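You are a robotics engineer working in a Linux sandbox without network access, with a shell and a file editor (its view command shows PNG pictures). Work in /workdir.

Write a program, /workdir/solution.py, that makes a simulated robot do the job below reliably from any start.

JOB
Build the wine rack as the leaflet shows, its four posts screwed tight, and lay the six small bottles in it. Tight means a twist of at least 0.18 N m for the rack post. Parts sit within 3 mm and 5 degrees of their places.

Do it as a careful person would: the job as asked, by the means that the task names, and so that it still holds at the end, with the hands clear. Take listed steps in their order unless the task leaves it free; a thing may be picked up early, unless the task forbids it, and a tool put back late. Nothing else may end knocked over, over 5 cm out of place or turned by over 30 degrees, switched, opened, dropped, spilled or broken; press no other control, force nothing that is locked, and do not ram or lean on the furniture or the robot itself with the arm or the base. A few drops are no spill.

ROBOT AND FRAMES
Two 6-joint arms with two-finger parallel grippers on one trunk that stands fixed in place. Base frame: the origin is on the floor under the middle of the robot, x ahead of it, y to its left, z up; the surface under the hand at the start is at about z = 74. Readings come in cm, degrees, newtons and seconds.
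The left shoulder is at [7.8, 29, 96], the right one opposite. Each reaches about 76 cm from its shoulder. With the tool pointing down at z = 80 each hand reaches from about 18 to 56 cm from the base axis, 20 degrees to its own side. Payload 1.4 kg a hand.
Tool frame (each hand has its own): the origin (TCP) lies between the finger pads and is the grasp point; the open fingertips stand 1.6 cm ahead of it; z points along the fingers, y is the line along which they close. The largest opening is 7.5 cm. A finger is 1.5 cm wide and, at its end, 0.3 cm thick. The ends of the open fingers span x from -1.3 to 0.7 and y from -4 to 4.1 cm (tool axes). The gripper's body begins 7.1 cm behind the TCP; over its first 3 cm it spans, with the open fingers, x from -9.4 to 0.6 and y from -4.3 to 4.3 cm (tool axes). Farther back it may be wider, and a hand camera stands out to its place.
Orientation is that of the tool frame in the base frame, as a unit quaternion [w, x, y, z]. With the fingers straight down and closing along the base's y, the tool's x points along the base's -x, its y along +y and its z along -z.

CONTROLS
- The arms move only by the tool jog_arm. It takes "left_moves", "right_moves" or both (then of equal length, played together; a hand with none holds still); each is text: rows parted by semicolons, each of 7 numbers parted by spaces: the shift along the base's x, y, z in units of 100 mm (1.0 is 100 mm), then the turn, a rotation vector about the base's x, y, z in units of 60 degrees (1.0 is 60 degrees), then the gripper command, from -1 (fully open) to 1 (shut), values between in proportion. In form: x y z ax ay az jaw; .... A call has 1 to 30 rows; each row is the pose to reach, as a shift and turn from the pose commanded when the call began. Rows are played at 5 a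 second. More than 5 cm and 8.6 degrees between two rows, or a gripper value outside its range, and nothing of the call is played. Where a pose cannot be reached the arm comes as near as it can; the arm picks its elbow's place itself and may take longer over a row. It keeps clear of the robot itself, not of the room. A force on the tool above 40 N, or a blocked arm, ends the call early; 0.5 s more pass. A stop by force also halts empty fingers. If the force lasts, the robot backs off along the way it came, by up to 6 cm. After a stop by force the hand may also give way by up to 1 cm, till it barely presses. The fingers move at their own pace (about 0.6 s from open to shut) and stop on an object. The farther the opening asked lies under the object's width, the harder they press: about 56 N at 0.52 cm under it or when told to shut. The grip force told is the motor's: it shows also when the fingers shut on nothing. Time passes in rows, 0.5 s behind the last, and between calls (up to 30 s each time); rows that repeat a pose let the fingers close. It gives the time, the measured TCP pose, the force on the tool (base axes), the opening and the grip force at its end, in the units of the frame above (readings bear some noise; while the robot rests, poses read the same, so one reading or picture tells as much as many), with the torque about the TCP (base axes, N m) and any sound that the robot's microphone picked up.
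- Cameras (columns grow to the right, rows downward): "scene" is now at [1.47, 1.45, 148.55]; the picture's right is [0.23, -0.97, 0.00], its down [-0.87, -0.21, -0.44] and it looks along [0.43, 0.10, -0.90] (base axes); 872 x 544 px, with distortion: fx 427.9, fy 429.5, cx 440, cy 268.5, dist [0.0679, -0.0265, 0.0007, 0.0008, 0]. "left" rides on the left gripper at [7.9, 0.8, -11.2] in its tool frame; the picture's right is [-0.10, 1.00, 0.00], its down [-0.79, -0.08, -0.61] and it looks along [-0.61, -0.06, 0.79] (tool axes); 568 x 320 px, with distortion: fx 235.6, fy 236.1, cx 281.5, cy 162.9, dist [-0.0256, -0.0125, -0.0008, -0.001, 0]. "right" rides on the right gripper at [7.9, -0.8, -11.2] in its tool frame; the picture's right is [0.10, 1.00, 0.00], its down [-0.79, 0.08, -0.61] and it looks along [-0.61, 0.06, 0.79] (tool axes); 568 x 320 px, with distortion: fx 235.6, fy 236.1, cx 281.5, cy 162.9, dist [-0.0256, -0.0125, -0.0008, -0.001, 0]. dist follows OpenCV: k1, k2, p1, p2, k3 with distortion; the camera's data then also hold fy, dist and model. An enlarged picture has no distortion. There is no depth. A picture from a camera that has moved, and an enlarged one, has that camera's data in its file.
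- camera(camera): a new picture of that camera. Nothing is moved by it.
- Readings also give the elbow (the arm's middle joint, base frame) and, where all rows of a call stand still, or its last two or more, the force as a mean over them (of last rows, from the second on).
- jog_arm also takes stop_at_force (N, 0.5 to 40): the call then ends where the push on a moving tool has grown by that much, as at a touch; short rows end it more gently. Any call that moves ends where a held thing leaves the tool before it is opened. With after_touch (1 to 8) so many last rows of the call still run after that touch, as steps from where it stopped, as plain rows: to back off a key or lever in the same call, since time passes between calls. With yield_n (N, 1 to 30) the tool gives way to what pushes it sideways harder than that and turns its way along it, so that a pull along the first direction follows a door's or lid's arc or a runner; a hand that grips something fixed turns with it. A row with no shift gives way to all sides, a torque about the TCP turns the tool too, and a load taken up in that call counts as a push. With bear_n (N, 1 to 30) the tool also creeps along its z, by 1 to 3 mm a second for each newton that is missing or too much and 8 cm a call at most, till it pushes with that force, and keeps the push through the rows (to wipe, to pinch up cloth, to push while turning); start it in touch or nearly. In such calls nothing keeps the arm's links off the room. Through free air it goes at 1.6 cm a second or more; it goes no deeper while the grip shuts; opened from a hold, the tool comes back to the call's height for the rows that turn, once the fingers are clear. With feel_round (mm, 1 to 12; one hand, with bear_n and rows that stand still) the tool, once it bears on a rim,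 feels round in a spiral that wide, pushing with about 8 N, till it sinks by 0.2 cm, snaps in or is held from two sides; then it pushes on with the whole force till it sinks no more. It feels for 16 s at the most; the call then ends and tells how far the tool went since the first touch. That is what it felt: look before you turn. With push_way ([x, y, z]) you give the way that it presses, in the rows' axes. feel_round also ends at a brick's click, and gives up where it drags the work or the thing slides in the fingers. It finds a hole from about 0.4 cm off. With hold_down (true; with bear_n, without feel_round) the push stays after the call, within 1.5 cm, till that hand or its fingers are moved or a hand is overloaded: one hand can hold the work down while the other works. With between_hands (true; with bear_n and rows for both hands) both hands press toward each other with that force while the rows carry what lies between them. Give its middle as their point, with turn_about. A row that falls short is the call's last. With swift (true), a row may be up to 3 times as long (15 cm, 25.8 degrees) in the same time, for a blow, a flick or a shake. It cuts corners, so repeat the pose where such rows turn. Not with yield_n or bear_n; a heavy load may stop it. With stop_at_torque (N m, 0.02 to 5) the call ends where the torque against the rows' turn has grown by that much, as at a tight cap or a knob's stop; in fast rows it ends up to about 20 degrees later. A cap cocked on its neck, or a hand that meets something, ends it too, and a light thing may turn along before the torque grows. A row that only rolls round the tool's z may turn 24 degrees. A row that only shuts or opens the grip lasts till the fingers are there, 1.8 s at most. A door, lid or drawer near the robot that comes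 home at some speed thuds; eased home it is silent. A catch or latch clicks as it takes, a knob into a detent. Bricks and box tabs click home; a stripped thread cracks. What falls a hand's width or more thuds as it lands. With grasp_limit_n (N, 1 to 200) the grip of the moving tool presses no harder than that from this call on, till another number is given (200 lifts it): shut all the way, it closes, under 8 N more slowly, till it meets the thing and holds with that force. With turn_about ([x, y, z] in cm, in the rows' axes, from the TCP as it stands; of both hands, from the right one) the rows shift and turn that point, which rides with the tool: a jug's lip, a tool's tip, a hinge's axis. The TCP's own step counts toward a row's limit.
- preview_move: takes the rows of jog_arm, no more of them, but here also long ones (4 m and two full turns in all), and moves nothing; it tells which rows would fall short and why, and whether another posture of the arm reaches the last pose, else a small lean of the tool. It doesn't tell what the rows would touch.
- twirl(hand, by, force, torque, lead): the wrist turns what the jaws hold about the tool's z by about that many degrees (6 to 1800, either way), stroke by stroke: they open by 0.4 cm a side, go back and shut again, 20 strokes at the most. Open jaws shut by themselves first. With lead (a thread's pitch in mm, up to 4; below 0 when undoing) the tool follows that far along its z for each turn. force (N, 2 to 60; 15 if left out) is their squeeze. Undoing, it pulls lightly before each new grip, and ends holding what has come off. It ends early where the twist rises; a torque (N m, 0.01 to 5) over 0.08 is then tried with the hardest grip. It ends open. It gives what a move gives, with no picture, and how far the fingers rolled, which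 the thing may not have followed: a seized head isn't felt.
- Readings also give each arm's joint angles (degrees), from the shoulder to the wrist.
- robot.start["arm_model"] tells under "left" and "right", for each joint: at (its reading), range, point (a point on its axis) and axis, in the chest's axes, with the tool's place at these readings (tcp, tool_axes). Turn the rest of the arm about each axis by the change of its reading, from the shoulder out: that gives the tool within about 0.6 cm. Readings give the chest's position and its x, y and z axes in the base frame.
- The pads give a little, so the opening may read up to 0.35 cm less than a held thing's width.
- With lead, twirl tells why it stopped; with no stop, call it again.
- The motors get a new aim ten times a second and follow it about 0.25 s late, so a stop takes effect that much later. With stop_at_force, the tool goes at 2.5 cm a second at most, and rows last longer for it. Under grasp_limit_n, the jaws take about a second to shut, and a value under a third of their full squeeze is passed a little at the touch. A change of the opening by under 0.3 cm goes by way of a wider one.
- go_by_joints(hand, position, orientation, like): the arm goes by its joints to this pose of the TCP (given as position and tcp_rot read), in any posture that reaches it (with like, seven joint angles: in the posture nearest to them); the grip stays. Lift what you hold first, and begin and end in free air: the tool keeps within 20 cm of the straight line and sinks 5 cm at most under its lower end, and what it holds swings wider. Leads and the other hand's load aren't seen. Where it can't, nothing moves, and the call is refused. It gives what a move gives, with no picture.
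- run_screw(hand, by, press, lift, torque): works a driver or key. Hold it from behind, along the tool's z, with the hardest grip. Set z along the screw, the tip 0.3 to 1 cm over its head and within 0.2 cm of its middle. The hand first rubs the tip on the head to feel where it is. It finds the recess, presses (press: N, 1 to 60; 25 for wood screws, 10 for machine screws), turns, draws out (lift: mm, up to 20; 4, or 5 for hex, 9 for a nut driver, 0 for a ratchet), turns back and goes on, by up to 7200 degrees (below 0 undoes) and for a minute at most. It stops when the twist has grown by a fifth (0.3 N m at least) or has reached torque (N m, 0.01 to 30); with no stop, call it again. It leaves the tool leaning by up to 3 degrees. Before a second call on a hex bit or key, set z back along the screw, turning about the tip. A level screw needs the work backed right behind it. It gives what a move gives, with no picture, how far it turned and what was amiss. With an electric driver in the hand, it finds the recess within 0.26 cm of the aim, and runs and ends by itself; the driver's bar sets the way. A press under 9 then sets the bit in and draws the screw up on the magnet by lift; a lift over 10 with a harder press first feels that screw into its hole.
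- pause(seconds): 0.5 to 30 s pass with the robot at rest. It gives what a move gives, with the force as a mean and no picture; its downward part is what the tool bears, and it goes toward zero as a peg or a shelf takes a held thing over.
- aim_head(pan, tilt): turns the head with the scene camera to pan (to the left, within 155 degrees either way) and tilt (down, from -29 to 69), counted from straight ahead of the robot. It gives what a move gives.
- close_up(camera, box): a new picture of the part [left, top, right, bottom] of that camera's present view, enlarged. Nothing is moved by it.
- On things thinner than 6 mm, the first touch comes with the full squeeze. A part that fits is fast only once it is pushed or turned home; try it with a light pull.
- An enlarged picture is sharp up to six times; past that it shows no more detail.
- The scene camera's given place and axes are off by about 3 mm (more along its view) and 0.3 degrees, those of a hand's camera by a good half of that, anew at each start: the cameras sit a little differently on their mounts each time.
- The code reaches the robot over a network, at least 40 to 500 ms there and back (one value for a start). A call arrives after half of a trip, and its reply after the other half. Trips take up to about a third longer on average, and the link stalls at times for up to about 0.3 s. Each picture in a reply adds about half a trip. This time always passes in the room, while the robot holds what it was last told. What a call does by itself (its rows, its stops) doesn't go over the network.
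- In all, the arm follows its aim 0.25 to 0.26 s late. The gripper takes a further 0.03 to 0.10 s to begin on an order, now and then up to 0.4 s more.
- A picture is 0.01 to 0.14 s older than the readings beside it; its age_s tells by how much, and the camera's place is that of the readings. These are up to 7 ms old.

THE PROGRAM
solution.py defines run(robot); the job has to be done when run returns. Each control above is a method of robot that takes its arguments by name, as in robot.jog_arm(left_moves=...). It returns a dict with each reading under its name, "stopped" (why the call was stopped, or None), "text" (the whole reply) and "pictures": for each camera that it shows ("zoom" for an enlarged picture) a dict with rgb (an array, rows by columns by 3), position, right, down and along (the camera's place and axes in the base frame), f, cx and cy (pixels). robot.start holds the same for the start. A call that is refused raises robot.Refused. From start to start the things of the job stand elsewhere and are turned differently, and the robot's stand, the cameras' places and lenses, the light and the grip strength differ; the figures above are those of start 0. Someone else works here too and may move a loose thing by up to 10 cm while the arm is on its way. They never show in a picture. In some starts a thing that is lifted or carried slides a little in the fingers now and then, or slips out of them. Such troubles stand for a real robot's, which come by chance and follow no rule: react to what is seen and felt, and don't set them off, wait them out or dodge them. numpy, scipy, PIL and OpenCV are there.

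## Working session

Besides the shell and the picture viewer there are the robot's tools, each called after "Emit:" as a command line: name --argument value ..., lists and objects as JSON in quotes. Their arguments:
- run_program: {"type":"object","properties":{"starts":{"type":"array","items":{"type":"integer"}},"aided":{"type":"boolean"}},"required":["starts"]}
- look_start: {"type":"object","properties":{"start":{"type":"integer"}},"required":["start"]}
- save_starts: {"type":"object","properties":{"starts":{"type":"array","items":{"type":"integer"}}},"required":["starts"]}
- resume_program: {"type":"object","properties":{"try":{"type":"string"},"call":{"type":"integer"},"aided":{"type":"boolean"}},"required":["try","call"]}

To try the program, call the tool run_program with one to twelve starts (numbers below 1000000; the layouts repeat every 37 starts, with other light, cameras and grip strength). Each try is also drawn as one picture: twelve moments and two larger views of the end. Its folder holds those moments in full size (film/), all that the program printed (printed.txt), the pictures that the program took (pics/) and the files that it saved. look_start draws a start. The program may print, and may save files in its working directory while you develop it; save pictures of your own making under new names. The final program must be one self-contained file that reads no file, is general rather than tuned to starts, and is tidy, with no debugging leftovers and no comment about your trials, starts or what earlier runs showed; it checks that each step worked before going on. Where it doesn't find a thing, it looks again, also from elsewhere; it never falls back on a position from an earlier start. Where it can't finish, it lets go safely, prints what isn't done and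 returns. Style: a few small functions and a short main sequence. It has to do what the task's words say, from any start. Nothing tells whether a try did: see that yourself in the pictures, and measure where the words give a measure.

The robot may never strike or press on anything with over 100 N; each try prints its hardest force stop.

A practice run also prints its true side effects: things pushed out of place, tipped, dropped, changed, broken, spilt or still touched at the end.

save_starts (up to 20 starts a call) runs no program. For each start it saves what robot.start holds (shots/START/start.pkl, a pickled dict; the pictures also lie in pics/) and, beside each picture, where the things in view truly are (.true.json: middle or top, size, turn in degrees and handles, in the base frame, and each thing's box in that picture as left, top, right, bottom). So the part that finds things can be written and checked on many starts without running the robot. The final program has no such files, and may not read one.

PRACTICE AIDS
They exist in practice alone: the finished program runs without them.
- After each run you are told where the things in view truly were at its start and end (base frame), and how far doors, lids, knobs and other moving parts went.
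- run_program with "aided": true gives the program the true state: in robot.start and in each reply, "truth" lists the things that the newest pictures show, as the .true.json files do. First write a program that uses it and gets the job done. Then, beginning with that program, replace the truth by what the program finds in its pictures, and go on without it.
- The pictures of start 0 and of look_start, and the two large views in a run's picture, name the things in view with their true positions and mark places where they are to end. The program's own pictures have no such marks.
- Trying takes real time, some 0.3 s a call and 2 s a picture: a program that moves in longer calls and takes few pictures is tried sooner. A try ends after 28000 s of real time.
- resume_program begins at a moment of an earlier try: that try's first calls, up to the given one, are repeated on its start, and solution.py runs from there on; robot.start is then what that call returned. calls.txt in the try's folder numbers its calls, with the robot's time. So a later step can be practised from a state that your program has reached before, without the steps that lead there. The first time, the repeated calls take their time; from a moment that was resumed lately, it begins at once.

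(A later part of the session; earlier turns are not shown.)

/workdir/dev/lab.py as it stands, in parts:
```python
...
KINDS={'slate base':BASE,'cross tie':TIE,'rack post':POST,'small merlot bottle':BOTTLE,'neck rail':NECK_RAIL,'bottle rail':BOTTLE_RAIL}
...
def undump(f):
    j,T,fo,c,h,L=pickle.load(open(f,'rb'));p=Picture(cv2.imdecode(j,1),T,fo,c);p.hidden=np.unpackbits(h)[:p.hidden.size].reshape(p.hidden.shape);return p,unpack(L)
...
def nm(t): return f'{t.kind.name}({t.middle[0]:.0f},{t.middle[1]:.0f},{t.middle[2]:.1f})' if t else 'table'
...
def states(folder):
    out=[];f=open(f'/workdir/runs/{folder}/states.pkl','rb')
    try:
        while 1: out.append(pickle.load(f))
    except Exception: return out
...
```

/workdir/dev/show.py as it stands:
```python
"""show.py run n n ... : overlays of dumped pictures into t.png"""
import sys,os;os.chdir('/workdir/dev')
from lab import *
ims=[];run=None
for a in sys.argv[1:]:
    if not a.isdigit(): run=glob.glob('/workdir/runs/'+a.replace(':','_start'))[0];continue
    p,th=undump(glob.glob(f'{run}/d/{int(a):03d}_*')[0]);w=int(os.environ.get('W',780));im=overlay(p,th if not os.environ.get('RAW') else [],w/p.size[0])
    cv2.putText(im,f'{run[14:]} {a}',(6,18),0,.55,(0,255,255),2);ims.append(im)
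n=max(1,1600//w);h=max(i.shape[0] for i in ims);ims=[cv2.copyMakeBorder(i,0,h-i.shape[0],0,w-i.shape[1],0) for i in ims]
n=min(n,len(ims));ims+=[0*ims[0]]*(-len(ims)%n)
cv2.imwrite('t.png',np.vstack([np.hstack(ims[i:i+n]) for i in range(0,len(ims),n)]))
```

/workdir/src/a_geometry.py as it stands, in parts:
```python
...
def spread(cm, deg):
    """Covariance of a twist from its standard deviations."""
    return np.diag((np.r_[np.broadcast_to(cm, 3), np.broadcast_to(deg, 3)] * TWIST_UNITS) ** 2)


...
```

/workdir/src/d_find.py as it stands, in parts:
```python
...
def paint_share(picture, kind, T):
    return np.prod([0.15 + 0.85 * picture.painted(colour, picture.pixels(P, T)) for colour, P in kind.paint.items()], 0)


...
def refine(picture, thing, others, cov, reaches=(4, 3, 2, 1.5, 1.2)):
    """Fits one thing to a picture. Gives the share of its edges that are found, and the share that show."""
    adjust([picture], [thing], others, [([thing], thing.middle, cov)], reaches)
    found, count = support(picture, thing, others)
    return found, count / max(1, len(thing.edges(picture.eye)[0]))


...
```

```bash
cd /workdir; cat src/h_handle.py; cat dev/hooks.py dev/stub.py
```

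```text
# ---------------------------------------------------------------- taking things and putting them down

def sight(cell, arm, body, cov):
    """Looks with the hand's camera and makes sure of where these things, one body, are."""
    picture, _ = cell.look(arm)
    if cell.track(picture, body, cov)[0] < 0.5:
        raise Trouble(f'the {body[0].kind.name} is not where it was')
    return picture


def reach_for(cell, step, body):
    """Brings the open fingers round the step's thing (a part of body), looking at it again and again on the way."""
    arm, tool = step.arm, step.source @ step.grasp.G
    hold, openings = inv(body[0].T) @ tool, (3.0, 2.4, 1.9, 1.4)
    costs = [judge(cell, arm, step.thing, step.source, step.grasp, opening=opening)[0][0] + 0.25 * k for k, opening in enumerate(openings)]
    q, margin = arm.reach(shift(z=np.array([12.0, 8, 4, 0])) @ tool @ shift(z=-APPROACH))
    arm.set_jaw(step.grasp.width + openings[np.argmin(costs)])
    cell.travel(arm, q[np.argmax(np.minimum(margin / 2, cell.clearance(arm, q)).clip(max=1.5))])
    picture, _ = cell.look(arm)
    if cell.wary and weed(cell, picture):
        raise Trouble('something has been moved')
    cell.track(picture, body, leeway(body[0], 0.5))
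    cell.travel(arm, arm.joints(body[0].T @ hold @ shift(z=-APPROACH)))
    sight(cell, arm, body, leeway(body[0], 0.5))
    arm.glide(body[0].T @ hold @ shift(z=-0.55 * APPROACH))
    sight(cell, arm, body, leeway(body[0], 0.25))
    arm.glide(body[0].T @ hold @ shift(z=-0.4 * APPROACH))
    arm.settle(body[0].T @ hold @ shift(z=-0.4 * APPROACH), 0.3)
    arm.glide(body[0].T @ hold)
    arm.settle(body[0].T @ hold, 0.2)


def shut(arm, grasp, force):
    arm.set_jaw(0, grasp_limit_n=force)
    if abs(arm.width - grasp.width) > 0.4:
        arm.push([arm.aim] * 5)
    if abs(arm.width - grasp.width) > 0.4:
        arm.set_jaw(grasp.width + 2)
        raise Trouble('the fingers did not close on it')


def squared(kind, grip):
    """The thing's pose in the hand once the pads have centred it and turned it to fit."""
    across = unit(np.cross(grip[:3, 2], [0, 1, 0]))
    side = np.cross(across, grip[:3, 2]) if kind.round else grip[:3, 1]
    grip = twist(np.r_[0, 0, 0, np.cross(side * np.sign(side[1]), [0, 1, 0])], np.zeros(3)) @ grip
    return shift(y=-grip[1, 3]) @ grip


def see_grip(cell, arm, picture, doubt=1.0):
    """Sees how the held thing sits in the fingers; it may have slid or turned between the pads. False if it is not made out."""
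    axes = np.kron(np.eye(2), arm.T[:3, :3])
    slight, slid = spread([0.15, 0.15, 0.15], [0.5, doubt, 0.5]), spread([0.9, 0.15, 0.9], [0.7, 9, 0.7])
    tries, before = [], arm.held.T
    for cov, handicap in ((slight, 0), (slid, 0.06), (slid, 0.06)):
        arm.held.T = before
        tries.append((cell.track(picture, [arm.held], axes @ cov @ axes.T, arm.T[:3, 3])[0] - handicap, arm.held.T))
        if tries[-1][0] > 0.78:
            break
    share, arm.held.T = max(tries, key=lambda pair: pair[0])
    arm.grip = inv(arm.T) @ arm.held.T
    return share > 0.45


def check_grip(cell, arm, picture, doubt=1.0):
    if not see_grip(cell, arm, picture, doubt):
        raise Trouble(f'the {arm.held.kind.name} does not sit in the fingers as it should')


def pick(cell, step):
    arm, thing, planned = step.arm, step.thing, inv(step.thing.T) @ step.source
    reach_for(cell, step, [thing])
    shut(arm, step.grasp, 200)
    arm.held, arm.grip = thing, squared(thing.kind, inv(arm.T) @ thing.T @ planned)
    arm.withdraw(shift(z=LIFT) @ arm.T)
    check_grip(cell, arm, cell.look(arm)[0], 2)


def let_go(arm, opening=1.5):
    arm.relax()
    arm.held = None
    arm.set_jaw(max(arm.jaw, arm.width + opening * (arm.jaw == 0)))
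    arm.withdraw(arm.T @ shift(z=-APPROACH))


def carry(cell, arm, goal, height=LIFT):
    cell.travel(arm, arm.joints(shift(z=height) @ goal @ inv(arm.grip)))


def set_down(cell, arm, goal):
    thing = arm.held
    carry(cell, arm, goal)
    see_grip(cell, arm, cell.look(arm)[0])
    for height in (2, 0.8):
        arm.glide(shift(z=height) @ goal @ inv(arm.grip))
    arm.glide(shift(z=-0.35) @ goal @ inv(arm.grip), 0.5, free=False)
    thing.T = shift(*(thing.T - goal)[:2, 3]) @ goal
    let_go(arm, 2)
    sight(cell, arm, [thing], leeway(thing, 0.7))


def put_away(cell, arm):
    """Puts what the hand holds on the nearest free spot."""
    thing, grasp = arm.held, Grasp(inv(arm.grip), arm.width, 0)
    spots, costs = free_spots(cell, thing, thing.kind.rests[:1 + thing.kind.round], 300)
    for spot in spots[np.argsort(costs)]:
        ways = judge(cell, arm, thing, spot, grasp)[0]
        if ways.min() < BLOCKED / 2:
            return set_down(cell, arm, spot @ thing.kind.symmetries[ways.argmin()])
    raise Trouble(f'no room to put the {thing.kind.name} down')


def leave_here(cell, arm):
    """Lowers what the hand holds till it meets something, and lets go."""
    q, margin = arm.nearest(shift(z=-np.arange(0, 40, 0.5)) @ arm.T)
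    arm.follow(q[:1 + np.cumprod((margin > 0) & (cell.clearance(arm, q) > -0.3))[1:].sum()], free=False)
    let_go(arm)


# ---------------------------------------------------------------- building things in

class Fitting:
    """The thing that an arm holds, and its place in the base's frame."""

    def __init__(self, cell, arm, place):
        self.cell, self.arm, self.thing, self.place = cell, arm, arm.held, place
        self.aside = np.eye(4)

    def tool(self, height):
        return shift(z=height) @ self.cell.base.T @ self.place @ self.aside @ inv(self.arm.grip)

    def off(self, place):
        """How far the thing's ends are from a place, in the base's axes."""
        ends = self.thing.kind.ends
        return apply(inv(self.cell.base.T) @ self.thing.T, ends) - apply(place, ends)

    @property
    def miss(self):
        return self.off(self.place)

    def watch(self, doubt=1.0):
        check_grip(self.cell, self.arm, sight(self.cell, self.arm, self.cell.rack, sliding(0.3, 0.7)), doubt)

    def arrive(self, height):
        """Brings the thing over its place, and makes sure that the hand has room there with the grip as it now is."""
        cell, arm = self.cell, self.arm
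        carry(cell, arm, cell.base.T @ self.place, max(LIFT, height + 3))
        self.watch()
        centres, radii = arm.balls(arm.joints(self.tool(0)))
        if min(cell.gaps(centres, radii, [self.thing]).values()) < -0.5:
            raise Trouble(f'the {self.thing.kind.name} has slid in the fingers')

    def hover(self, height, within):
        """Comes down in steps. As they all go one way the joints' friction stays the same, and each can make up for the last one's error."""
        for attempt in range(3):
            self.arm.glide(self.tool(height + 1.9))
            if attempt == 0:
                self.watch()
            for above in (1.2, 0.6, 0):
                self.arm.glide(self.tool(height + above))
            if norm(self.off(self.place @ self.aside)[:2 - (self.thing.kind is POST), :2], axis=1).max() < within * (1 + attempt / 3):
                return

    def thread(self, pin, seat):
        """Puts the thing's holes over pins that reach so high above its place, till it is no higher than seat."""
        self.arrive(pin)
        for attempt in range(12):
            self.hover(pin + 0.3, 0.12)
            self.arm.glide(self.tool(pin - 1), 0.5, free=False)
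            for size in (None, 0.3, 0.6, 0.8):
                self.watch(2)
                highest = self.miss[:, 2].max()
                if highest < seat and np.abs(self.miss[0, :2]).max() < 0.35:
                    return
                if highest > pin - 0.3 or size == 0.8 or np.abs(self.miss[:, :2]).max() > 0.6:
                    break
                if size:
                    self.arm.wiggle(self.tool(seat - 1.3), size)
                else:
                    self.arm.glide(self.tool(seat - 1), 0.6, free=False)
            self.arm.withdraw(shift(z=pin + 1.5 - self.miss[:, 2].min()) @ self.arm.T)
            x, y, yaw = RNG.normal(size=3) * min(0.025 * attempt, 0.1)
            self.aside = shift(x, y) @ turn('z', 3 * yaw)
        raise Trouble(f'the {self.thing.kind.name} does not go on')

    def lay(self):
        """Lays a bottle into the notches."""
        self.arrive(0)
        for attempt in range(6):
            self.hover(0.4, 0.2)
            self.arm.glide(self.tool(-0.3), 0.5, free=False)
            self.watch(2)
            if np.abs(self.miss[:, 1]).max() < 0.15 + 0.02 * attempt and np.abs(self.miss).max() < 0.45:
                return
        raise Trouble('the bottle does not lie well')

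    def finish(self):
        """Lets go, and sees that the thing sits in its place."""
        cell, thing = self.cell, self.thing
        let_go(self.arm)
        picture = sight(cell, self.arm, cell.rack, sliding(0.3, 0.7))
        if cell.track(picture, [thing], spread(0.25, 1))[0] < 0.5 or np.abs(self.miss).max() > 0.4:
            raise Trouble(f'the {thing.kind.name} does not sit in its place')
        thing.T = cell.base.T @ self.place
        if thing.kind is BOTTLE:
            axes = np.kron(np.eye(2), thing.T[:3, :3])
            cell.track(picture, [thing], axes @ spread([0.03, 0.03, 0.3], 0.1) @ axes.T)
            if np.abs(self.miss[:, 1]).max() > 0.27:
                raise Trouble('the bottle lies too far in or out')
        cell.rack.append(thing)


# ---------------------------------------------------------------- screwing the posts

SQUEEZE, TRIAL, TIGHT, LONGEST_STROKE = 40, 12, 0.33, 165


def stroke_ends(cell, arm, post, grasp):
    """The angles about the post, counted from its x, between which the hand is free to turn."""
    free = judge(cell, arm, post, post.T, grasp, opening=2.4)[0] < BLOCKED / 2
    up, down = (15 * np.argmin(np.r_[way[:12], False]) for way in (free[1:], free[:0:-1]))
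    if up + down < 45:
        raise Trouble('no room to turn the post')
    up = min(up, max(LONGEST_STROKE - down, (LONGEST_STROKE + up - down) / 2))
    return up, -min(down, LONGEST_STROKE - up)


def screw(cell, arm, post, grasp):
    """Turns a post, which the fingers are round, stroke by stroke till it withstands a firm twist."""
    top, bottom = stroke_ends(cell, arm, post, grasp)

    def angle():
        return heading((inv(post.T) @ arm.T @ inv(grasp.G))[:3, 0])

    def arc(by, tool, height):
        turns = turn('z', np.linspace(0, by, 2 + int(abs(by) / 7.5))[1:])
        return arm.nearest(post.T @ shift(z=height) @ turns @ inv(post.T) @ tool)[0]

    for stroke in range(1900 // int(top - bottom)):
        shut(arm, grasp, SQUEEZE)
        if stroke:
            arm.push(arm.leads(arc(-TRIAL, arm.T, 0)[[0, -1, -1, -1]]))
            if arm.torque[2] > TIGHT:
                return let_go(arm, 2.4)
        if angle() > bottom + 5:
            arm.play(arm.leads(arc(bottom - angle(), arm.T, -0.15)), stop_at_torque=0.3)
        arm.held = None
        arm.set_jaw(grasp.width + 2.4)
        arm.follow(arc(top - angle(), post.T @ turn('z', angle()) @ grasp.G, 0.1))
        if stroke % 4 == 0:
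            sight(cell, arm, cell.rack, sliding(0.3, 0.7))
        arm.settle(shift(z=0.1) @ post.T @ turn('z', top) @ grasp.G, 0.2)
    raise Trouble('the post does not get tight')


def tighten(cell, arm, post, grasp):
    """Screws the post, and sees that it has gone all the way down."""
    screw(cell, arm, post, grasp)
    seen = Thing(POST, post.T)
    picture = sight(cell, arm, cell.rack, sliding(0.3, 0.7))
    refine(picture, seen, [t for t in cell.things if t is not post], spread(0.2, 1))
    if seen.middle[2] - post.middle[2] > 0.3:
        raise Trouble('the post is not screwed down')
    cell.slack.remove(post)


def tighten_again(cell, post):
    grasp = GRASPS[POST][0]
    costs = [judge(cell, arm, post, post.T, grasp, 7)[0] for arm in cell.arms]
    arm, way = np.unravel_index(np.argmin(costs), np.shape(costs))
    if costs[arm][way] > BLOCKED / 2:
        raise Trouble('the post is out of reach')
    post.T = post.T @ POST.symmetries[way]
    reach_for(cell, Step(0, cell.arms[arm], post, grasp, post.T, post.T, True, []), cell.rack)
    tighten(cell, cell.arms[arm], post, grasp)


# ---------------------------------------------------------------- one carry

def build_in(cell, step, place):
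    fitting, thing = Fitting(cell, step.arm, place), step.thing
    if thing.kind is POST:
        fitting.thread(STUD_TOP - SLAB - TAB, 0.72)
        step.arm.held, thing.T = None, cell.base.T @ place
        cell.rack.append(thing)
        cell.slack.append(thing)
        return tighten(cell, step.arm, thing, step.grasp)
    if thing.kind is BOTTLE:
        fitting.lay()
    else:
        fitting.thread((STUD_TOP if place[2, 3] < STUD_TOP else SLAB + TAB + POST.size[2]) - place[2, 3], 0.5)
    fitting.finish()


def perform(cell, step):
    """Makes one carry; or, if things are in its way, takes one of them aside."""
    for _ in range(3):
        if step.blockers:
            step = step_aside(cell, step.blockers[0])
    if step.blockers:
        raise Trouble(f'too much is in the way of the {step.thing.kind.name}')
    place = inv(cell.base.T) @ step.goal
    pick(cell, step)
    if step.final:
        build_in(cell, step, place)
    else:
        set_down(cell, step.arm, step.goal)
def truth_of(c,t):
    L=[r for r in c.link.now.get('truth',[]) if KINDS.get(r['name']) is t.kind]
    if not L: return ''
    r=min(L,key=lambda r:norm(t.middle-r['centre']));return f"true-model {np.array(r['centre'])-t.middle} yaw {r['yaw']} tilt {r['tilt']}"
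def sname(s): return f"{s.arm.name[0]} {nm(s.thing)} g{[g is s.grasp for g in GRASPS[s.thing.kind]].index(True)} cost {s.cost:.1f} -> {s.goal[:3,3]} {'FINAL' if s.final else ''} {[nm(b) for b in s.blockers]}"
@wrap(G,'pick')
def _(old,c,s):
    log('PICK',f'call {NCALL[0]}',sname(s),truth_of(c,s.thing));old(c,s);log(' picked',s.arm.width,'grip',tw(inv(s.grasp.G),s.arm.grip))
@wrap(G,'perform')
def _(old,c,s):
    if s.blockers: log('BLOCKED',sname(s))
    old(c,s)
@wrap(G,'shut')
def _(old,arm,g,f):
    try: old(arm,g,f)
    finally: log('  shut',arm.width)
@wrap(G,'survey')
def _(old,c): log('SURVEY',f'call {NCALL[0]}');old(c)
@wrap(G,'work')
def _(old,c):
    try: old(c)
    except ValueError: log('CRASH',traceback.format_exc());raise
@wrap(G,'tighten')
def _(old,c,arm,post,g):
    try: old(c,arm,post,g)
    finally: log('FINISH',nm(post),truth_of(c,post),'| base',truth_of(c,c.base))
@wrap(G,'refine')
def _(old,p,t,*a,**k):
    T=t.T;r=old(p,t,*a,**k)
    if sys._getframe(2).f_code.co_name=='tighten': log(' post seen',tw(T,t.T),r)
    return r
@wrap(Fitting,'hover')
def _(old,f,*a):
    n=NCALL[0];old(f,*a);log(' hover',NCALL[0]-n,f.miss.ravel())
@wrap(G,'drag_base')
def _(old,c):
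    log('DRAG',f'call {NCALL[0]}',c.base.middle,heading(c.base.T[:3,0]).round(1),truth_of(c,c.base));old(c)
@wrap(G,'weed')
def _(old,c,p):
    r=old(c,p)
    if r: log(' WEEDED',[nm(t) for t in r])
    return r
@wrap(Fitting,'watch')
def _(old,f,*a):
    old(f,*a);log(' watch miss',f.miss.ravel(),truth_of(f.cell,f.thing),'| base',truth_of(f.cell,f.cell.base))
@wrap(Fitting,'finish')
def _(old,f):
    try: old(f)
    finally: log('FINISH',nm(f.thing),'miss',f.miss.ravel(),truth_of(f.cell,f.thing),'| base',truth_of(f.cell,f.cell.base))
@wrap(Arm,'wiggle')
def _(old,arm,T,size,*a):
    old(arm,T,size,*a);log('  wiggle',size,tw(T,arm.T),CELL[0].link.now[arm.name+'_contact_force'])
@wrap(Arm,'play')
def _(old,arm,aims,*a,**k):
    q=arm.q;r=old(arm,aims,*a,**k)
    if 'stop_at_torque' in k or len(aims)==4 and sys._getframe(3).f_code.co_name=='screw':
        log('  stroke' if k else '  trial',(r or '')[11:50],'J6',q[5].round(1),arm.q[5].round(1),'z',arm.T[2,3].round(2),'w',arm.width,arm.torque,CELL[0].link.now[arm.name+'_contact_force'],truth_of(CELL[0],CELL[0].slack[0])[-20:].replace('yaw','Y'))
    return r
_tinit=Trouble.__init__
def _t(self,*a): Exception.__init__(self,*a);log('TROUBLE',f'call {NCALL[0]}',*a)
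Trouble.__init__=_t
import sys;sys.path.insert(0,'/workdir/dev')
import lab,time,traceback
def run(robot):
    t0=time.time()
    try: lab.run(robot)
    except Exception: print(traceback.format_exc());lab.log(traceback.format_exc())
    lab.keep();print(round(time.time()-t0),'s real',round(time.process_time()),'s cpu')
```

```bash
cd /workdir; cat dev/lab.py; cat dev/sum.sh dev/lg.sh; cat dev/ev.py; ls runs | tail -30; df -h . | tail -1
```

```text
"""development support: the library plus logging, picture dumps and snapshots (none of it goes into the final program)"""
import os
for _k in ('OMP_NUM_THREADS','OPENBLAS_NUM_THREADS'): os.environ[_k]='1'
import glob,pickle,time,copy,traceback,sys
for _f in sorted(glob.glob('/workdir/src/[a-z]_*.py')): exec(compile(open(_f).read(),_f,'exec'))
cv2.setNumThreads(0)
np.set_printoptions(precision=2,suppress=True,linewidth=200)
KINDS={'slate base':BASE,'cross tie':TIE,'rack post':POST,'small merlot bottle':BOTTLE,'neck rail':NECK_RAIL,'bottle rail':BOTTLE_RAIL}
ALLKINDS={k.name:k for k in ALL_KINDS}
CELL=[];_log=[]
def log(*a):
    if not _log: _log.append(open('log.txt','w',buffering=1))
    print(f"{CELL[0].link.now['t']:7.1f}" if CELL else '',*a,file=_log[0])
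def from_truth(truth):
    return [Thing(KINDS[t['name']],shift(*t['centre'][:2],t['foot_top_z'][0])@turn('z',t['yaw'])) for t in truth if t['tilt']<45]
def overlay(pic,things,k=1.5):
    im=cv2.resize(pic.rgb[...,::-1],None,fx=k,fy=k,interpolation=cv2.INTER_CUBIC)
    for c in cv2.findContours(pic.hidden,cv2.RETR_LIST,cv2.CHAIN_APPROX_NONE)[0]: cv2.polylines(im,[(c*k).astype(np.int32)],True,(255,128,0),1)
    for t in things:
        for p in (pic.project(t.T,*t.edges(pic.eye,things))[1]+.5)*k-.5: cv2.circle(im,tuple(np.round(p*8).astype(int)),7,(0,255,0),-1,cv2.LINE_AA,3)
    return im
def pack(things): return [(t.kind.name,t.T) for t in things]
def unpack(L): return [Thing(ALLKINDS[k],T) for k,T in L]
_n=[0]
def dump(pic,things,tag):
    """stores the picture and the model for later drawing (show.py)"""
    _n[0]+=1;os.makedirs('d',exist_ok=True)
    pickle.dump((cv2.imencode('.jpg',pic.rgb,[1,95])[1],pic.T,pic.f,pic.centre,np.packbits(pic.hidden),pack(things)),open(f'd/{_n[0]:03d}_{tag}.pkl','wb'));return _n[0]
def undump(f):
    j,T,fo,c,h,L=pickle.load(open(f,'rb'));p=Picture(cv2.imdecode(j,1),T,fo,c);p.hidden=np.unpackbits(h)[:p.hidden.size].reshape(p.hidden.shape);return p,unpack(L)
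def tw(A,B): return between(A,B)/TWIST_UNITS
def nm(t): return f'{t.kind.name}({t.middle[0]:.0f},{t.middle[1]:.0f},{t.middle[2]:.1f})' if t else 'table'
def snapshot(c):
    ix=lambda t:c.things.index(t) if t in c.things else None
    return copy.deepcopy(dict(things=pack(c.things),rack=[ix(t) for t in c.rack],slack=[ix(t) for t in c.slack],head_fix=c.head_fix,head=c.head and (c.head.T,c.head.f,c.head.centre),lens=c.lens,
        arms=[{**{k:v for k,v in a.__dict__.items() if k not in('link','held')},'held':ix(a.held)} for a in c.arms]))
def revive(robot,s):
    class R: start={**robot.start,'pictures':{'scene':{'dist':s['lens']}}}
    c=Cell(R);c.link.robot=robot;c.things=unpack(s['things']);c.rack=[c.things[i] for i in s['rack']];c.slack=[c.things[i] for i in s.get('slack',[])];c.head_fix=s['head_fix'];c.head=Picture(np.zeros((544,872,3),np.uint8),*s['head'])
    for a,d in zip(c.arms,s['arms']): a.__dict__.update(copy.deepcopy(d));a.held=None if d['held'] is None else c.things[d['held']]
    return c
def states(folder):
    out=[];f=open(f'/workdir/runs/{folder}/states.pkl','rb')
    try:
        while 1: out.append(pickle.load(f))
    except Exception: return out
def restore(robot,folder):
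    t,s,now=min(states(folder),key=lambda e:abs(e[0]-robot.start['t']));print('restored',t,robot.start['t']);return revive(robot,s)
def offline(folder,t=1e9):
    t,s,now=min(states(folder),key=lambda e:abs(e[0]-t))
    class R: start=now
    return revive(R,s)
def keep():
    c=CELL[0];pickle.dump((c.link.now['t'],snapshot(c),{k:v for k,v in c.link.now.items() if k not in('pictures','arm_model','text')}),open('states.pkl','ab'))
_call=Link.__call__;NCALL=[0]
def _logged(self,control,**kw):
    keep();NCALL[0]+=1
    r=_call(self,control,**kw)
    odd=[l for l in r['text'].split('\n') if l and not l.startswith(('t:','left_','right_','chest','head','truth')) and 'joints allow' not in l]
    if odd and control not in('close_up','camera'): log('   >>',NCALL[0],control,odd)
    return r
Link.__call__=_logged
_init=Cell.__init__
def _made(self,robot): _init(self,robot);CELL[:]=[self]
Cell.__init__=_made
def wrap(owner,name):
    def deco(f):
        old=owner[name] if isinstance(owner,dict) else getattr(owner,name)
        new=lambda *a,**k:f(old,*a,**k)
        owner.__setitem__(name,new) if isinstance(owner,dict) else setattr(owner,name,new)
    return deco
G=globals()
@wrap(Cell,'look')
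def _(old,c,arm,*a,**k):
    T=arm.T;p,ok=old(c,arm,*a,**k);s=np.array([support(p,t,c.things) for t in c.things if t is not arm.held and norm(t.middle-T[:3,3])<45]).reshape(-1,2)
    log(' look',arm.name[0],dump(p,c.things,'look'),'ok' if ok else 'FAILED','moved',tw(T,arm.T),'off',arm.offset,arm.errors[12:],f'sup {s[:,0]@s[:,1]/max(1,s[:,1].sum()):.2f} {s[:,1].sum():.0f}');return p,ok
@wrap(Cell,'track')
def _(old,c,p,things,*a,**k):
    T=things[0].T;r=old(c,p,things,*a,**k);log('  track',dump(p,c.things,'track'),nm(things[0]),len(things),tw(T,things[0].T),f'{r[0]:.2f} {r[1]:.0f}');return r
@wrap(G,'find')
def _(old,p,known,kinds):
    n=len(known);t=time.process_time();old(p,known,kinds)
    if kinds: log(' find',dump(p,known,'find'),f'{time.process_time()-t:.1f}s',[f'{nm(t)} {support(p,t,known)[0]:.2f}' for t in known[n:]],'lacking',[k.name for k in ALL_KINDS if sum(t.kind is k for t in known)<k.count])
@wrap(Arm,'follow')
def _(old,arm,path,*a,**k):
    old(arm,path,*a,**k);T=shift(*arm.errors[12:])@forward(arm.side,path[-1]);log('   move',arm.name[0],len(path),arm.T[:3,3],'err',tw(T,arm.T),'dq',arm.q-path[-1],'sag',arm.sag,'lag',arm.lag)
@wrap(Arm,'resync')
def _(old,arm): log('   resync',arm.name,arm.aim-arm.reading);old(arm)
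if os.path.exists('/workdir/dev/hooks.py'): exec(compile(open('/workdir/dev/hooks.py').read(),'hooks','exec'))
#!/bin/bash
# sum.sh run start : one line for each carry
grep -E "PICK|DRAG|wiggle|watch|hover|FINISH|TROUBLE|CRASH|WEEDED|stroke|trial" /workdir/runs/$1_start$2/log.txt | sed -E 's/\[ +/[/g; s/ +\]/]/g; s/  +/ /g' | awk '
/PICK/{printf "\n%d c%s %s %s %s %s: ", $1,$4,$5,$6,$7,$8; h=0} /DRAG/{printf "\n%d DRAG ",$1} /wiggle/{printf "w "; h=1} /hover/{printf "h%s ",$3; h=1}
/watch/{ if(h) printf "(%.2f %.2f %.1f|%.2f %.1f) ", substr($4,2),$5,$6,$8,$9; if ($6<1.9 && h) h=1; else h=0} /FINISH/{printf "FIN "} /WEEDED/{printf "WEEDED "} /CRASH/{printf "CRASH "} / stroke /{printf ($3=="J6")?"s":"S"} 
/TROUBLE/{$1=$2=$3="";printf "\n   TR%s ",substr($0,1,90)}' | sed -E 's/0\././g' | cut -c1-${W:-400}; echo
#!/bin/bash
# lg.sh run start from to [pattern to drop]
awk -v a=$3 -v b=$4 '$1+0>=a && $1+0<=b' /workdir/runs/$1_start$2/log.txt | grep -Ev "${5:-^$}" | sed -E 's/ sag .*//; s/\[ +/[/g; s/ +\]/]/g; s/  +/ /g; s/ off \[.*\] sup/ sup/; s/yaw [-0-9.]+ tilt/tilt/g' | cut -c1-${W:-190}
from lab import *
for f in sorted(glob.glob(f'/workdir/runs/{sys.argv[1]}_*')):
    f=os.path.basename(f);S=states(f);c=offline(f);U={(t['name'],tuple(t['centre'])):t for e in S for t in e[2].get('truth',[])};left=list(U.values());A=[];B=[];N=[];odd=[]
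    for t in c.all(BASE,*LOOSE):
        k=[r for r in left if KINDS[r['name']] is t.kind];d=[norm(t.middle-r['centre']) for r in k]
        if d and min(d)<3: r=k[np.argmin(d)];left.remove(r);A.append(t.middle);B.append(r['centre']);N.append(t)
        else: odd.append(nm(t))
    A,B=np.array(A),np.array(B);M=cv2.estimateAffinePartial2D(A[:,:2].copy(),B[:,:2].copy(),ransacReprojThreshold=.4)[0];e=np.c_[A[:,:2]@M[:,:2].T+M[:,2],A[:,2]]-B
    print(f,'scale %.4f'%norm(M[0,:2]),'shift',np.median(A-B,0),'med %.2f'%np.median(norm(e,axis=1)),[(nm(t),str(v)) for t,v in zip(N,e) if norm(v)>.45],'extra',odd,'miss',[(r['name'],r['centre']) for r in left])
017_start31
017_start4
017_start7
017_start9
018_start0
018_start1
018_start12
018_start13
018_start14
018_start25
018_start26
018_start28
018_start3
018_start31
018_start6
018_start9
019_start0
019_start12
019_start5
019_start9
020_start0
020_start5
021_start0
021_start1
021_start13
021_start14
021_start26
021_start3
021_start5
021_start9
/dev/vda        252G  2.9G   79G   4% /
```

```bash
cd /workdir; for s in 0 1 3 5 9 13 14 26; do echo "== $s"; grep -E " trial| stroke |PROBE" runs/021_start$s/log.txt | sed -E 's/\[ +/[/g; s/ +\]/]/g; s/  +/ /g' | awk '/trial/{printf "T%s ", $(NF-7)} /stroke/{printf ($3=="J6")?"s ":"S "} /PROBE/{print}' | cut -c1-330; echo; done; grep -E " trial| stroke " runs/021_start1/log.txt | cut -c1-170 | tail -22
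```

```text
== 0
s T[4.4, s T[4.3, s T[5.1, s T[7.4, s T[5.3, s T[4.6, s T[3.4, s T[4.8, S T[5.7,  508.0 PROBE 40 34.9 [(3, 0.6, 0.47, 2.48), (6, 3.1, 0.54, 2.48), (9, 6.8, 0.51, 2.48), (12, 9.9, 0.49, 2.48), (15, 13.1, 0.44, 2.46), (18, 16.9, 0.32, 2.44), (21, 19.7, 0.42, 2.43), (24, 22.3, 0.54, 2.42), (27, 24.5, 0.68, 2.43), (30, 27.2, 0.75, 2
 528.4 PROBE 56 56.2 [(3, 0.6, 0.6, 2.44), (6, 2.0, 0.8, 2.44), (9, 4.8, 0.88, 2.44), (12, 7.5, 0.9, 2.44), (15, 11.2, 0.81, 2.46), (18, 14.6, 0.7, 2.46), (21, 18.5, 0.62, 2.44), (24, 21.8, 0.52, 2.44), (27, 25.6, 0.47, 2.42), (30, 27.6, 0.62, 2.4)] true-model [-0.1 -0.08 0.04] yaw 6.0 tilt 0

== 1
s T[6.2, s T[5.6, s T[6.4, s T[7.3, s T[7.7, s T[7.3, S T[5.5, S T[5.8, S T[6.5, S T[4.4, S S T[6.7, S T[7.0, S T[6.7, S T[4.9,  575.3 PROBE 40 30.6 [(3, 1.0, 0.42, 2.42), (6, 3.1, 0.54, 2.42), (9, 5.6, 0.66, 2.42), (12, 9.6, 0.27, 2.42), (15, 14.4, 0.2, 2.37), (18, 16.8, 0.2, 2.34), (21, 19.7, 0.33, 2.34), (24, 22.3, 0.43, 2.32
 593.9 PROBE 56 55.1 [(3, 0.5, 0.48, 2.38), (6, 2.2, 0.7, 2.38), (9, 4.9, 0.86, 2.38), (12, 7.4, 0.87, 2.38), (15, 9.9, 0.98, 2.4), (18, 14.4, 0.69, 2.4), (21, 19.5, 0.32, 2.35), (24, 22.0, 0.44, 2.34), (27, 24.5, 0.54, 2.3), (30, 27.0, 0.65, 2.3)] true-model [0.42 -0.52 0.12] yaw 123.0 tilt 0

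== 3
s T[3.0, s T[3.6, s T[1.7, s T[3.5, s T[2.5, s T[3.8, s T[3.8,  405.9 PROBE 40 34.2 [(3, 0.8, 0.49, 2.45), (6, 3.4, 0.53, 2.45), (9, 5.8, 0.64, 2.45), (12, 8.7, 0.77, 2.45), (15, 12.2, 0.66, 2.45), (18, 15.1, 0.69, 2.48), (21, 18.2, 0.63, 2.48), (24, 21.4, 0.61, 2.48), (27, 25.0, 0.53, 2.48), (30, 28.6, 0.43, 2.45)] true-model [
 424.1 PROBE 56 57.9 [(3, 0.4, 0.48, 2.4), (6, 2.5, 0.63, 2.4), (9, 4.5, 0.87, 2.4), (12, 7.5, 0.92, 2.4), (15, 10.3, 1.04, 2.4), (18, 12.5, 1.1, 2.4), (21, 15.3, 1.19, 2.4), (24, 18.4, 1.07, 2.42), (27, 22.2, 0.98, 2.45), (30, 25.4, 0.92, 2.45)] true-model [0.12 -0.44 0.06] yaw -32.0 tilt 0

== 5
s T[5.4, s T[5.9, s T[4.1, s T[4.1, s T[6.8, s T[5.2, s T[6.7, S T[6.3,  351.0 PROBE 40 32.2 [(3, 0.2, 0.51, 2.42), (6, 1.5, 0.8, 2.42), (9, 4.7, 0.76, 2.45), (12, 8.6, 0.65, 2.48), (15, 11.9, 0.61, 2.48), (18, 15.3, 0.55, 2.48), (21, 18.6, 0.47, 2.48), (24, 22.0, 0.34, 2.45), (27, 25.9, 0.32, 2.42), (30, 28.4, 0.39, 2.42)] true
 369.8 PROBE 56 57.9 [(3, 0.2, 0.54, 2.42), (6, 1.8, 0.83, 2.42), (9, 4.2, 0.96, 2.42), (12, 6.7, 1.01, 2.42), (15, 9.3, 1.12, 2.42), (18, 12.9, 1.01, 2.45), (21, 16.5, 0.95, 2.45), (24, 20.3, 0.82, 2.45), (27, 23.7, 0.7, 2.45), (30, 27.2, 0.67, 2.45)] true-model [-0.28 0.13 -0.13] yaw -134.0 tilt 0

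== 9
s T[4.4, s T[7.0, s T[5.6, s T[6.1, s T0.14] s T[4.3, S T0.54]  689.9 PROBE 40 32.9 [(3, 1.6, 0.31, 2.43), (6, 4.7, 0.35, 2.41), (9, 7.3, 0.43, 2.41), (12, 9.4, 0.6, 2.41), (15, 12.1, 0.66, 2.41), (18, 14.9, 0.71, 2.43), (21, 18.1, 0.67, 2.45), (24, 21.5, 0.64, 2.45), (27, 24.8, 0.56, 2.49), (30, 28.2, 0.46, 2.49)] true-model [0
 710.2 PROBE 56 54.7 [(3, 0.5, 0.59, 2.45), (6, 3.4, 0.57, 2.45), (9, 7.2, 0.48, 2.41), (12, 10.2, 0.48, 2.41), (15, 12.6, 0.62, 2.39), (18, 15.0, 0.81, 2.39), (21, 17.1, 0.86, 2.41), (24, 19.7, 0.96, 2.41), (27, 22.8, 1.02, 2.41), (30, 25.7, 1.1, 2.41)] true-model [0.38 -0.13 -0.1] yaw -118.0 tilt 0

== 13
s T[5.2, s T[5.7, s T[5.6, s T[7.0, s T[4.6, s T[4.7, S T[6.7,  354.6 PROBE 40 34.2 [(3, 1.0, 0.37, 2.45), (6, 3.7, 0.45, 2.41), (9, 6.0, 0.6, 2.41), (12, 8.6, 0.7, 2.41), (15, 10.9, 0.77, 2.45), (18, 14.0, 0.8, 2.45), (21, 18.3, 0.65, 2.48), (24, 21.2, 0.6, 2.48), (27, 24.4, 0.56, 2.48), (30, 27.5, 0.54, 2.48)] true-model [28.4
 374.1 PROBE 56 56.4 [(3, 0.3, 0.51, 2.45), (6, 3.2, 0.53, 2.45), (9, 6.0, 0.61, 2.41), (12, 8.7, 0.68, 2.41), (15, 10.8, 0.86, 2.41), (18, 13.3, 1.0, 2.41), (21, 15.7, 1.03, 2.41), (24, 18.4, 1.1, 2.41), (27, 21.4, 1.1, 2.41), (30, 25.1, 1.02, 2.45)] true-model [28.47 18.36 -3.15] yaw 96.0 tilt 0

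== 14
s T[6.1, s T[7.1, s T[6.3, s T[7.8, s T[5.3, s T[7.0, S T[5.8,  588.3 PROBE 40 37.8 [(3, 1.5, 0.36, 2.43), (6, 4.1, 0.37, 2.42), (9, 6.4, 0.52, 2.41), (12, 8.7, 0.66, 2.42), (15, 11.4, 0.75, 2.43), (18, 14.8, 0.69, 2.45), (21, 18.0, 0.65, 2.46), (24, 21.4, 0.65, 2.47), (27, 24.7, 0.6, 2.48), (30, 27.8, 0.52, 2.47)] true-model [-
 605.0 PROBE 56 53.2 [(3, 0.4, 0.48, 2.44), (6, 3.7, 0.52, 2.43), (9, 6.3, 0.59, 2.41), (12, 8.8, 0.66, 2.4), (15, 10.6, 0.89, 2.4), (18, 13.1, 0.96, 2.4), (21, 16.1, 1.0, 2.41), (24, 19.0, 1.06, 2.42), (27, 22.3, 0.95, 2.43), (30, 25.8, 0.94, 2.45)] true-model [-0.2 -0.02 -0.15] yaw 7.0 tilt 0

== 26
s T[6.3, s T[4.7, s T[6.3, s T[6.7, s T[5.7, s T[5.4, S T[5.7,  530.0 PROBE 40 34.3 [(3, 1.5, 0.29, 2.42), (6, 4.2, 0.37, 2.42), (9, 6.9, 0.44, 2.42), (12, 9.4, 0.56, 2.42), (15, 12.2, 0.58, 2.42), (18, 15.2, 0.66, 2.42), (21, 20.1, 0.16, 2.42), (24, 23.7, 0.18, 2.39), (27, 26.3, 0.3, 2.36), (30, 28.7, 0.42, 2.33)] true-model [-
 551.1 PROBE 56 59.2 [(3, 1.3, 0.27, 2.42), (6, 3.3, 0.53, 2.39), (9, 5.8, 0.6, 2.39), (12, 8.3, 0.82, 2.39), (15, 11.3, 0.82, 2.39), (18, 14.0, 0.9, 2.39), (21, 17.0, 0.97, 2.42), (24, 19.3, 1.06, 2.42), (27, 22.5, 1.04, 2.42), (30, 24.9, 1.18, 2.42)] true-model [-11.87 25.27 -3.17] yaw 94.0 tilt 0

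  372.0   trial  J6 -80.3 -68.1 z 82.57 w 2.42 [-0.05, 0.42, 0.11] [7.3, 3.6, 0.0] 8] Y -155.0 tilt 0
  376.8   stroke  J6 -68.1 82.7 z 82.42 w 2.42 [-0.05, 0.2, 0.1] [-2.7, -6.2, 0.4] .08] Y 53.0 tilt 0
  388.8   trial  J6 -80.2 -68.3 z 82.73 w 2.46 [-0.07, 0.36, 0.12] [7.7, 4.0, 0.4] .08] Y 40.0 tilt 0
  393.6   stroke  J6 -68.3 82.8 z 82.56 w 2.46 [-0.13, 0.32, 0.06] [-2.6, -5.8, -0.9] 8] Y -113.0 tilt 0
  404.5   trial  J6 -80.2 -68.4 z 82.62 w 2.42 [-0.08, 0.36, 0.12] [7.3, 3.9, -0.9] 8] Y -126.0 tilt 0
  408.6   stroke row 16 (right hand): the torque grew by J6 -68.4 37.8 z 82.51 w 2.43 [0.21, -0.19, -0.3] [0.6, 0.5, -0.9] 02] Y 132.0 tilt 0
  421.8   trial  J6 -80.8 -69.6 z 82.38 w 2.42 [-0.03, 0.12, 0.21] [5.5, 3.8, 0.4] 02] Y 130.0 tilt 0
  425.4   stroke row 9 (right hand): the held thing left J6 -69.6 -13.5 z 82.82 w 0.0 [-0.09, 0.01, -0.12] [-0.3, 1.3, -0.3] 02] Y 130.0 tilt 0
  435.3   trial  J6 -80.2 -67.6 z 82.66 w 2.43 [0.01, 0.1, 0.23] [5.8, 3.9, -0.7] 02] Y 129.0 tilt 0
  438.9   stroke row 9 (right hand): the held thing left J6 -67.6 -11.6 z 83.08 w 0.0 [0.06, -0.06, -0.1] [-1.5, 0.5, -0.2] 02] Y 128.0 tilt 0
  448.2   trial  J6 -79.6 -67.4 z 82.55 w 2.34 [-0.02, 0.05, 0.24] [6.5, 3.4, 0.2] 04] Y 128.0 tilt 0
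  451.2   stroke row 10 (right hand): the held thing lef J6 -67.4 -11.1 z 82.81 w 0.0 [-0.02, -0.09, -0.1] [-0.5, 0.6, -0.7] 04] Y 128.0 tilt 0
  460.3   trial  J6 -79.2 -67.7 z 82.7 w 2.34 [-0.02, -0.02, 0.2] [4.4, 3.2, -0.2] 04] Y 128.0 tilt 0
  463.2   stroke row 10 (right hand): the held thing lef J6 -67.7 -15.0 z 83.03 w 0.0 [-0.04, -0.09, -0.09] [-0.4, 0.0, -0.2] 04] Y 128.0 tilt 0
  509.5   stroke row 3 (right hand): the torque grew by  J6 -71.7 -66.4 z 82.32 w 2.43 [-0.1, -0.03, -0.15] [-2.5, -0.3, 1.8] 12] Y 128.0 tilt 0
  518.7   trial  J6 -79.4 -68.2 z 82.32 w 2.38 [-0.03, 0.08, 0.3] [6.7, 2.2, 0.3] 12] Y 128.0 tilt 0
  521.8   stroke row 9 (right hand): the held thing left J6 -68.2 -13.5 z 82.73 w 0.0 [0.03, -0.07, -0.06] [-0.4, -0.1, -0.1] 12] Y 128.0 tilt 0
  529.7   trial  J6 -78.9 -66.5 z 82.33 w 2.38 [-0.07, 0.21, 0.23] [7.0, 3.2, 0.1] 12] Y 128.0 tilt 0
  532.8   stroke row 9 (right hand): the held thing left J6 -66.5 -15.3 z 82.75 w 0.0 [-0.02, -0.03, -0.1] [1.0, 0.3, 0.7] 12] Y 128.0 tilt 0
  542.0   trial  J6 -79.8 -68.1 z 82.56 w 2.38 [-0.08, 0.16, 0.26] [6.7, 3.9, -1.2] 12] Y 128.0 tilt 0
  544.9   stroke row 10 (right hand): the held thing lef J6 -68.1 -11.6 z 83.03 w 0.0 [0.02, -0.1, -0.08] [-1.3, -0.1, -0.4] 12] Y 128.0 tilt 0
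  553.5   trial  J6 -80.6 -71.6 z 82.47 w 2.42 [-0.04, 0.06, 0.53] [4.9, 1.8, -1.4] 12] Y 127.0 tilt 0
```

```bash
cd /workdir; tail -qn1 runs/019_*/printed.txt runs/021_*/printed.txt; cat > dev/t16.py <<'E'
from lab import *
import lab
# merits of true and false finds in the first mosaic of earlier runs
for f in sys.argv[1:]:
    S=states(f);U={}
    for e in S:
        if e[0]<150:
            for t in e[2].get('truth',[]): U[(t['name'],tuple(np.round(t['centre'])))]=t
    out=[]
    for d in sorted(glob.glob(f'/workdir/runs/{f}/d/*_find.pkl'))[:1]:
        p,known=undump(d)
        for t in known:
            if t.kind not in LOOSE: continue
            others=[o for o in known if o is not t]
            found,shown=refine(p,t,others,spread(0.4,[.3,.3,2]));paint=paint_share(p,t.kind,t.T)
            m=(0.3+(found-.3)*min(1,1.3*shown))*paint**.5
            ok=any(KINDS[r['name']] is t.kind and norm(t.middle-r['centre'])<2 for r in U.values())
            if not ok or m<.7: out.append(f"{'T' if ok else 'FALSE'} {nm(t)} m{m:.2f} f{found:.2f} s{shown:.2f} p{paint:.2f}")
    print(f,out)
E
cd dev; python t16.py 021_start{0,1,3,5,9,13,14,26} 018_start{6,12,25,28,31}
```

```text
1782 s real 78 s cpu
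2872 s real 165 s cpu
2143 s real 113 s cpu
768 s real 49 s cpu
trouble: the post does not get tight
trouble: the neck rail is not where it was
trouble: something has been moved
trouble: something has been moved
021_start0 ['FALSE post(27,-41,79.9) m0.60 f0.91 s1.00 p0.43']
021_start1 ['T bottle(22,-25,84.1) m0.67 f0.72 s1.00 p0.86', 'T bottle(36,61,76.5) m0.62 f0.74 s0.85 p0.72', 'FALSE post(27,-32,79.8) m0.33 f0.90 s0.70 p0.15']
021_start3 ['T bottle(20,25,84.0) m0.59 f0.63 s1.00 p0.86']
021_start5 ['T bottle(23,-3,83.2) m0.63 f0.74 s1.00 p0.72', 'FALSE post(22,-13,79.0) m0.61 f0.93 s1.00 p0.43']
021_start9 ['FALSE cross tie(73,-65,75.2) m0.23 f0.60 s1.00 p0.15', 'FALSE post(41,57,75.3) m0.70 f0.82 s1.00 p0.72', 'FALSE post(36,-13,79.0) m0.75 f0.89 s1.00 p0.72']
021_start13 ['FALSE post(49,-41,79.8) m0.84 f0.99 s1.00 p0.72', 'T post(62,47,79.1) m0.45 f0.75 s0.84 p0.36']
021_start14 ['T bottle(66,-52,76.4) m0.69 f0.74 s1.00 p0.86', 'T bottle(24,20,77.0) m0.49 f0.59 s1.00 p0.68', 'FALSE post(18,-62,79.0) m0.84 f0.84 s1.00 p1.00']
021_start26 ['T bottle(22,42,84.0) m0.69 f0.74 s1.00 p0.86', 'T bottle(37,-60,76.4) m0.65 f0.65 s0.93 p1.00', 'FALSE post(20,-10,79.0) m0.87 f0.87 s1.00 p1.00', 'T post(19,10,79.0) m0.69 f0.69 s1.00 p1.00']
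018_start6 ['FALSE cross tie(68,-62,75.2) m0.40 f0.61 s1.00 p0.43', 'FALSE post(39,-46,79.0) m0.97 f0.97 s1.00 p1.00']
018_start12 ['FALSE post(47,-57,79.1) m0.93 f0.93 s0.81 p1.00']
018_start25 ['T bottle(28,16,83.2) m0.69 f0.75 s1.00 p0.86', 'T bottle(39,-47,83.0) m0.67 f0.67 s1.00 p1.00', 'FALSE post(31,-36,79.7) m0.94 f0.94 s1.00 p1.00']
018_start28 ['FALSE post(50,-34,79.8) m0.81 f0.95 s0.97 p0.72']
018_start31 ['T post(25,33,79.9) m0.64 f0.97 s1.00 p0.43', 'FALSE post(32,-9,79.1) m0.64 f0.97 s1.00 p0.43']
```

```bash
cd /workdir; for f in runs/021_* runs/018_start{6,12,25,28,31}; do echo -n "${f#runs/}: "; grep " find " $f/log.txt | awk '{t=$1; while (match($0,/(cross tie\([-0-9,.]+\) [0-9.]+|post\([-0-9]+,[-0-9]+,7[4-7]\.[0-9]\) [0-9.]+)/)) {printf "%d:%s ", t, substr($0,RSTART,RLENGTH); $0=substr($0,RSTART+RLENGTH)}}' | sed 's/cross //g'; echo; done
```

```text
021_start0: 16:tie(44,41,75.4) 0.98 16:tie(48,-32,75.2) 0.77 
021_start1: 13:tie(38,-24,75.4) 0.95 13:tie(21,51,75.2) 0.93 28:post(42,58,75.3) 0.60 33:post(68,31,75.3) 0.64 55:post(53,30,75.3) 0.61 64:post(30,21,75.3) 0.73 88:post(43,26,76.1) 0.56 182:post(57,57,75.3) 0.61 
021_start13: 14:tie(38,40,75.4) 0.99 14:tie(55,-53,74.6) 0.94 
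021_start14: 15:tie(39,-43,75.4) 0.97 15:tie(44,19,75.4) 0.97 15:post(34,18,76.1) 0.94 
021_start26: 14:tie(50,-10,74.6) 0.99 14:tie(43,30,75.4) 0.97 14:post(58,-37,75.3) 0.87 32:post(58,-53,75.3) 0.73 
021_start3: 13:tie(44,-44,75.4) 0.98 13:tie(45,20,75.4) 0.98 37:post(37,-32,76.1) 0.13 59:post(64,44,75.3) 0.69 101:post(51,-36,76.1) 0.63 188:post(62,8,75.3) 0.72 
021_start5: 12:tie(44,19,75.4) 0.99 12:tie(26,-56,75.4) 0.97 
021_start9: 12:tie(60,-41,74.6) 0.98 12:tie(73,-65,75.2) 0.60 12:post(41,57,75.3) 0.82 64:tie(66,-71,75.2) 0.69 161:tie(46,52,75.0) 0.87 
018_start6: 11:tie(55,47,75.4) 0.98 11:tie(68,-62,75.2) 0.62 
018_start12: 13:tie(54,-39,75.4) 0.96 13:tie(61,33,75.4) 0.83 
018_start25: 16:tie(47,-28,75.4) 0.95 16:tie(36,35,75.4) 0.94 16:post(41,52,75.3) 0.92 
018_start28: 14:tie(38,38,75.4) 0.99 14:tie(63,-36,75.3) 0.76 
018_start31: 15:tie(38,-30,75.4) 0.97 15:tie(57,53,75.0) 0.91 
```

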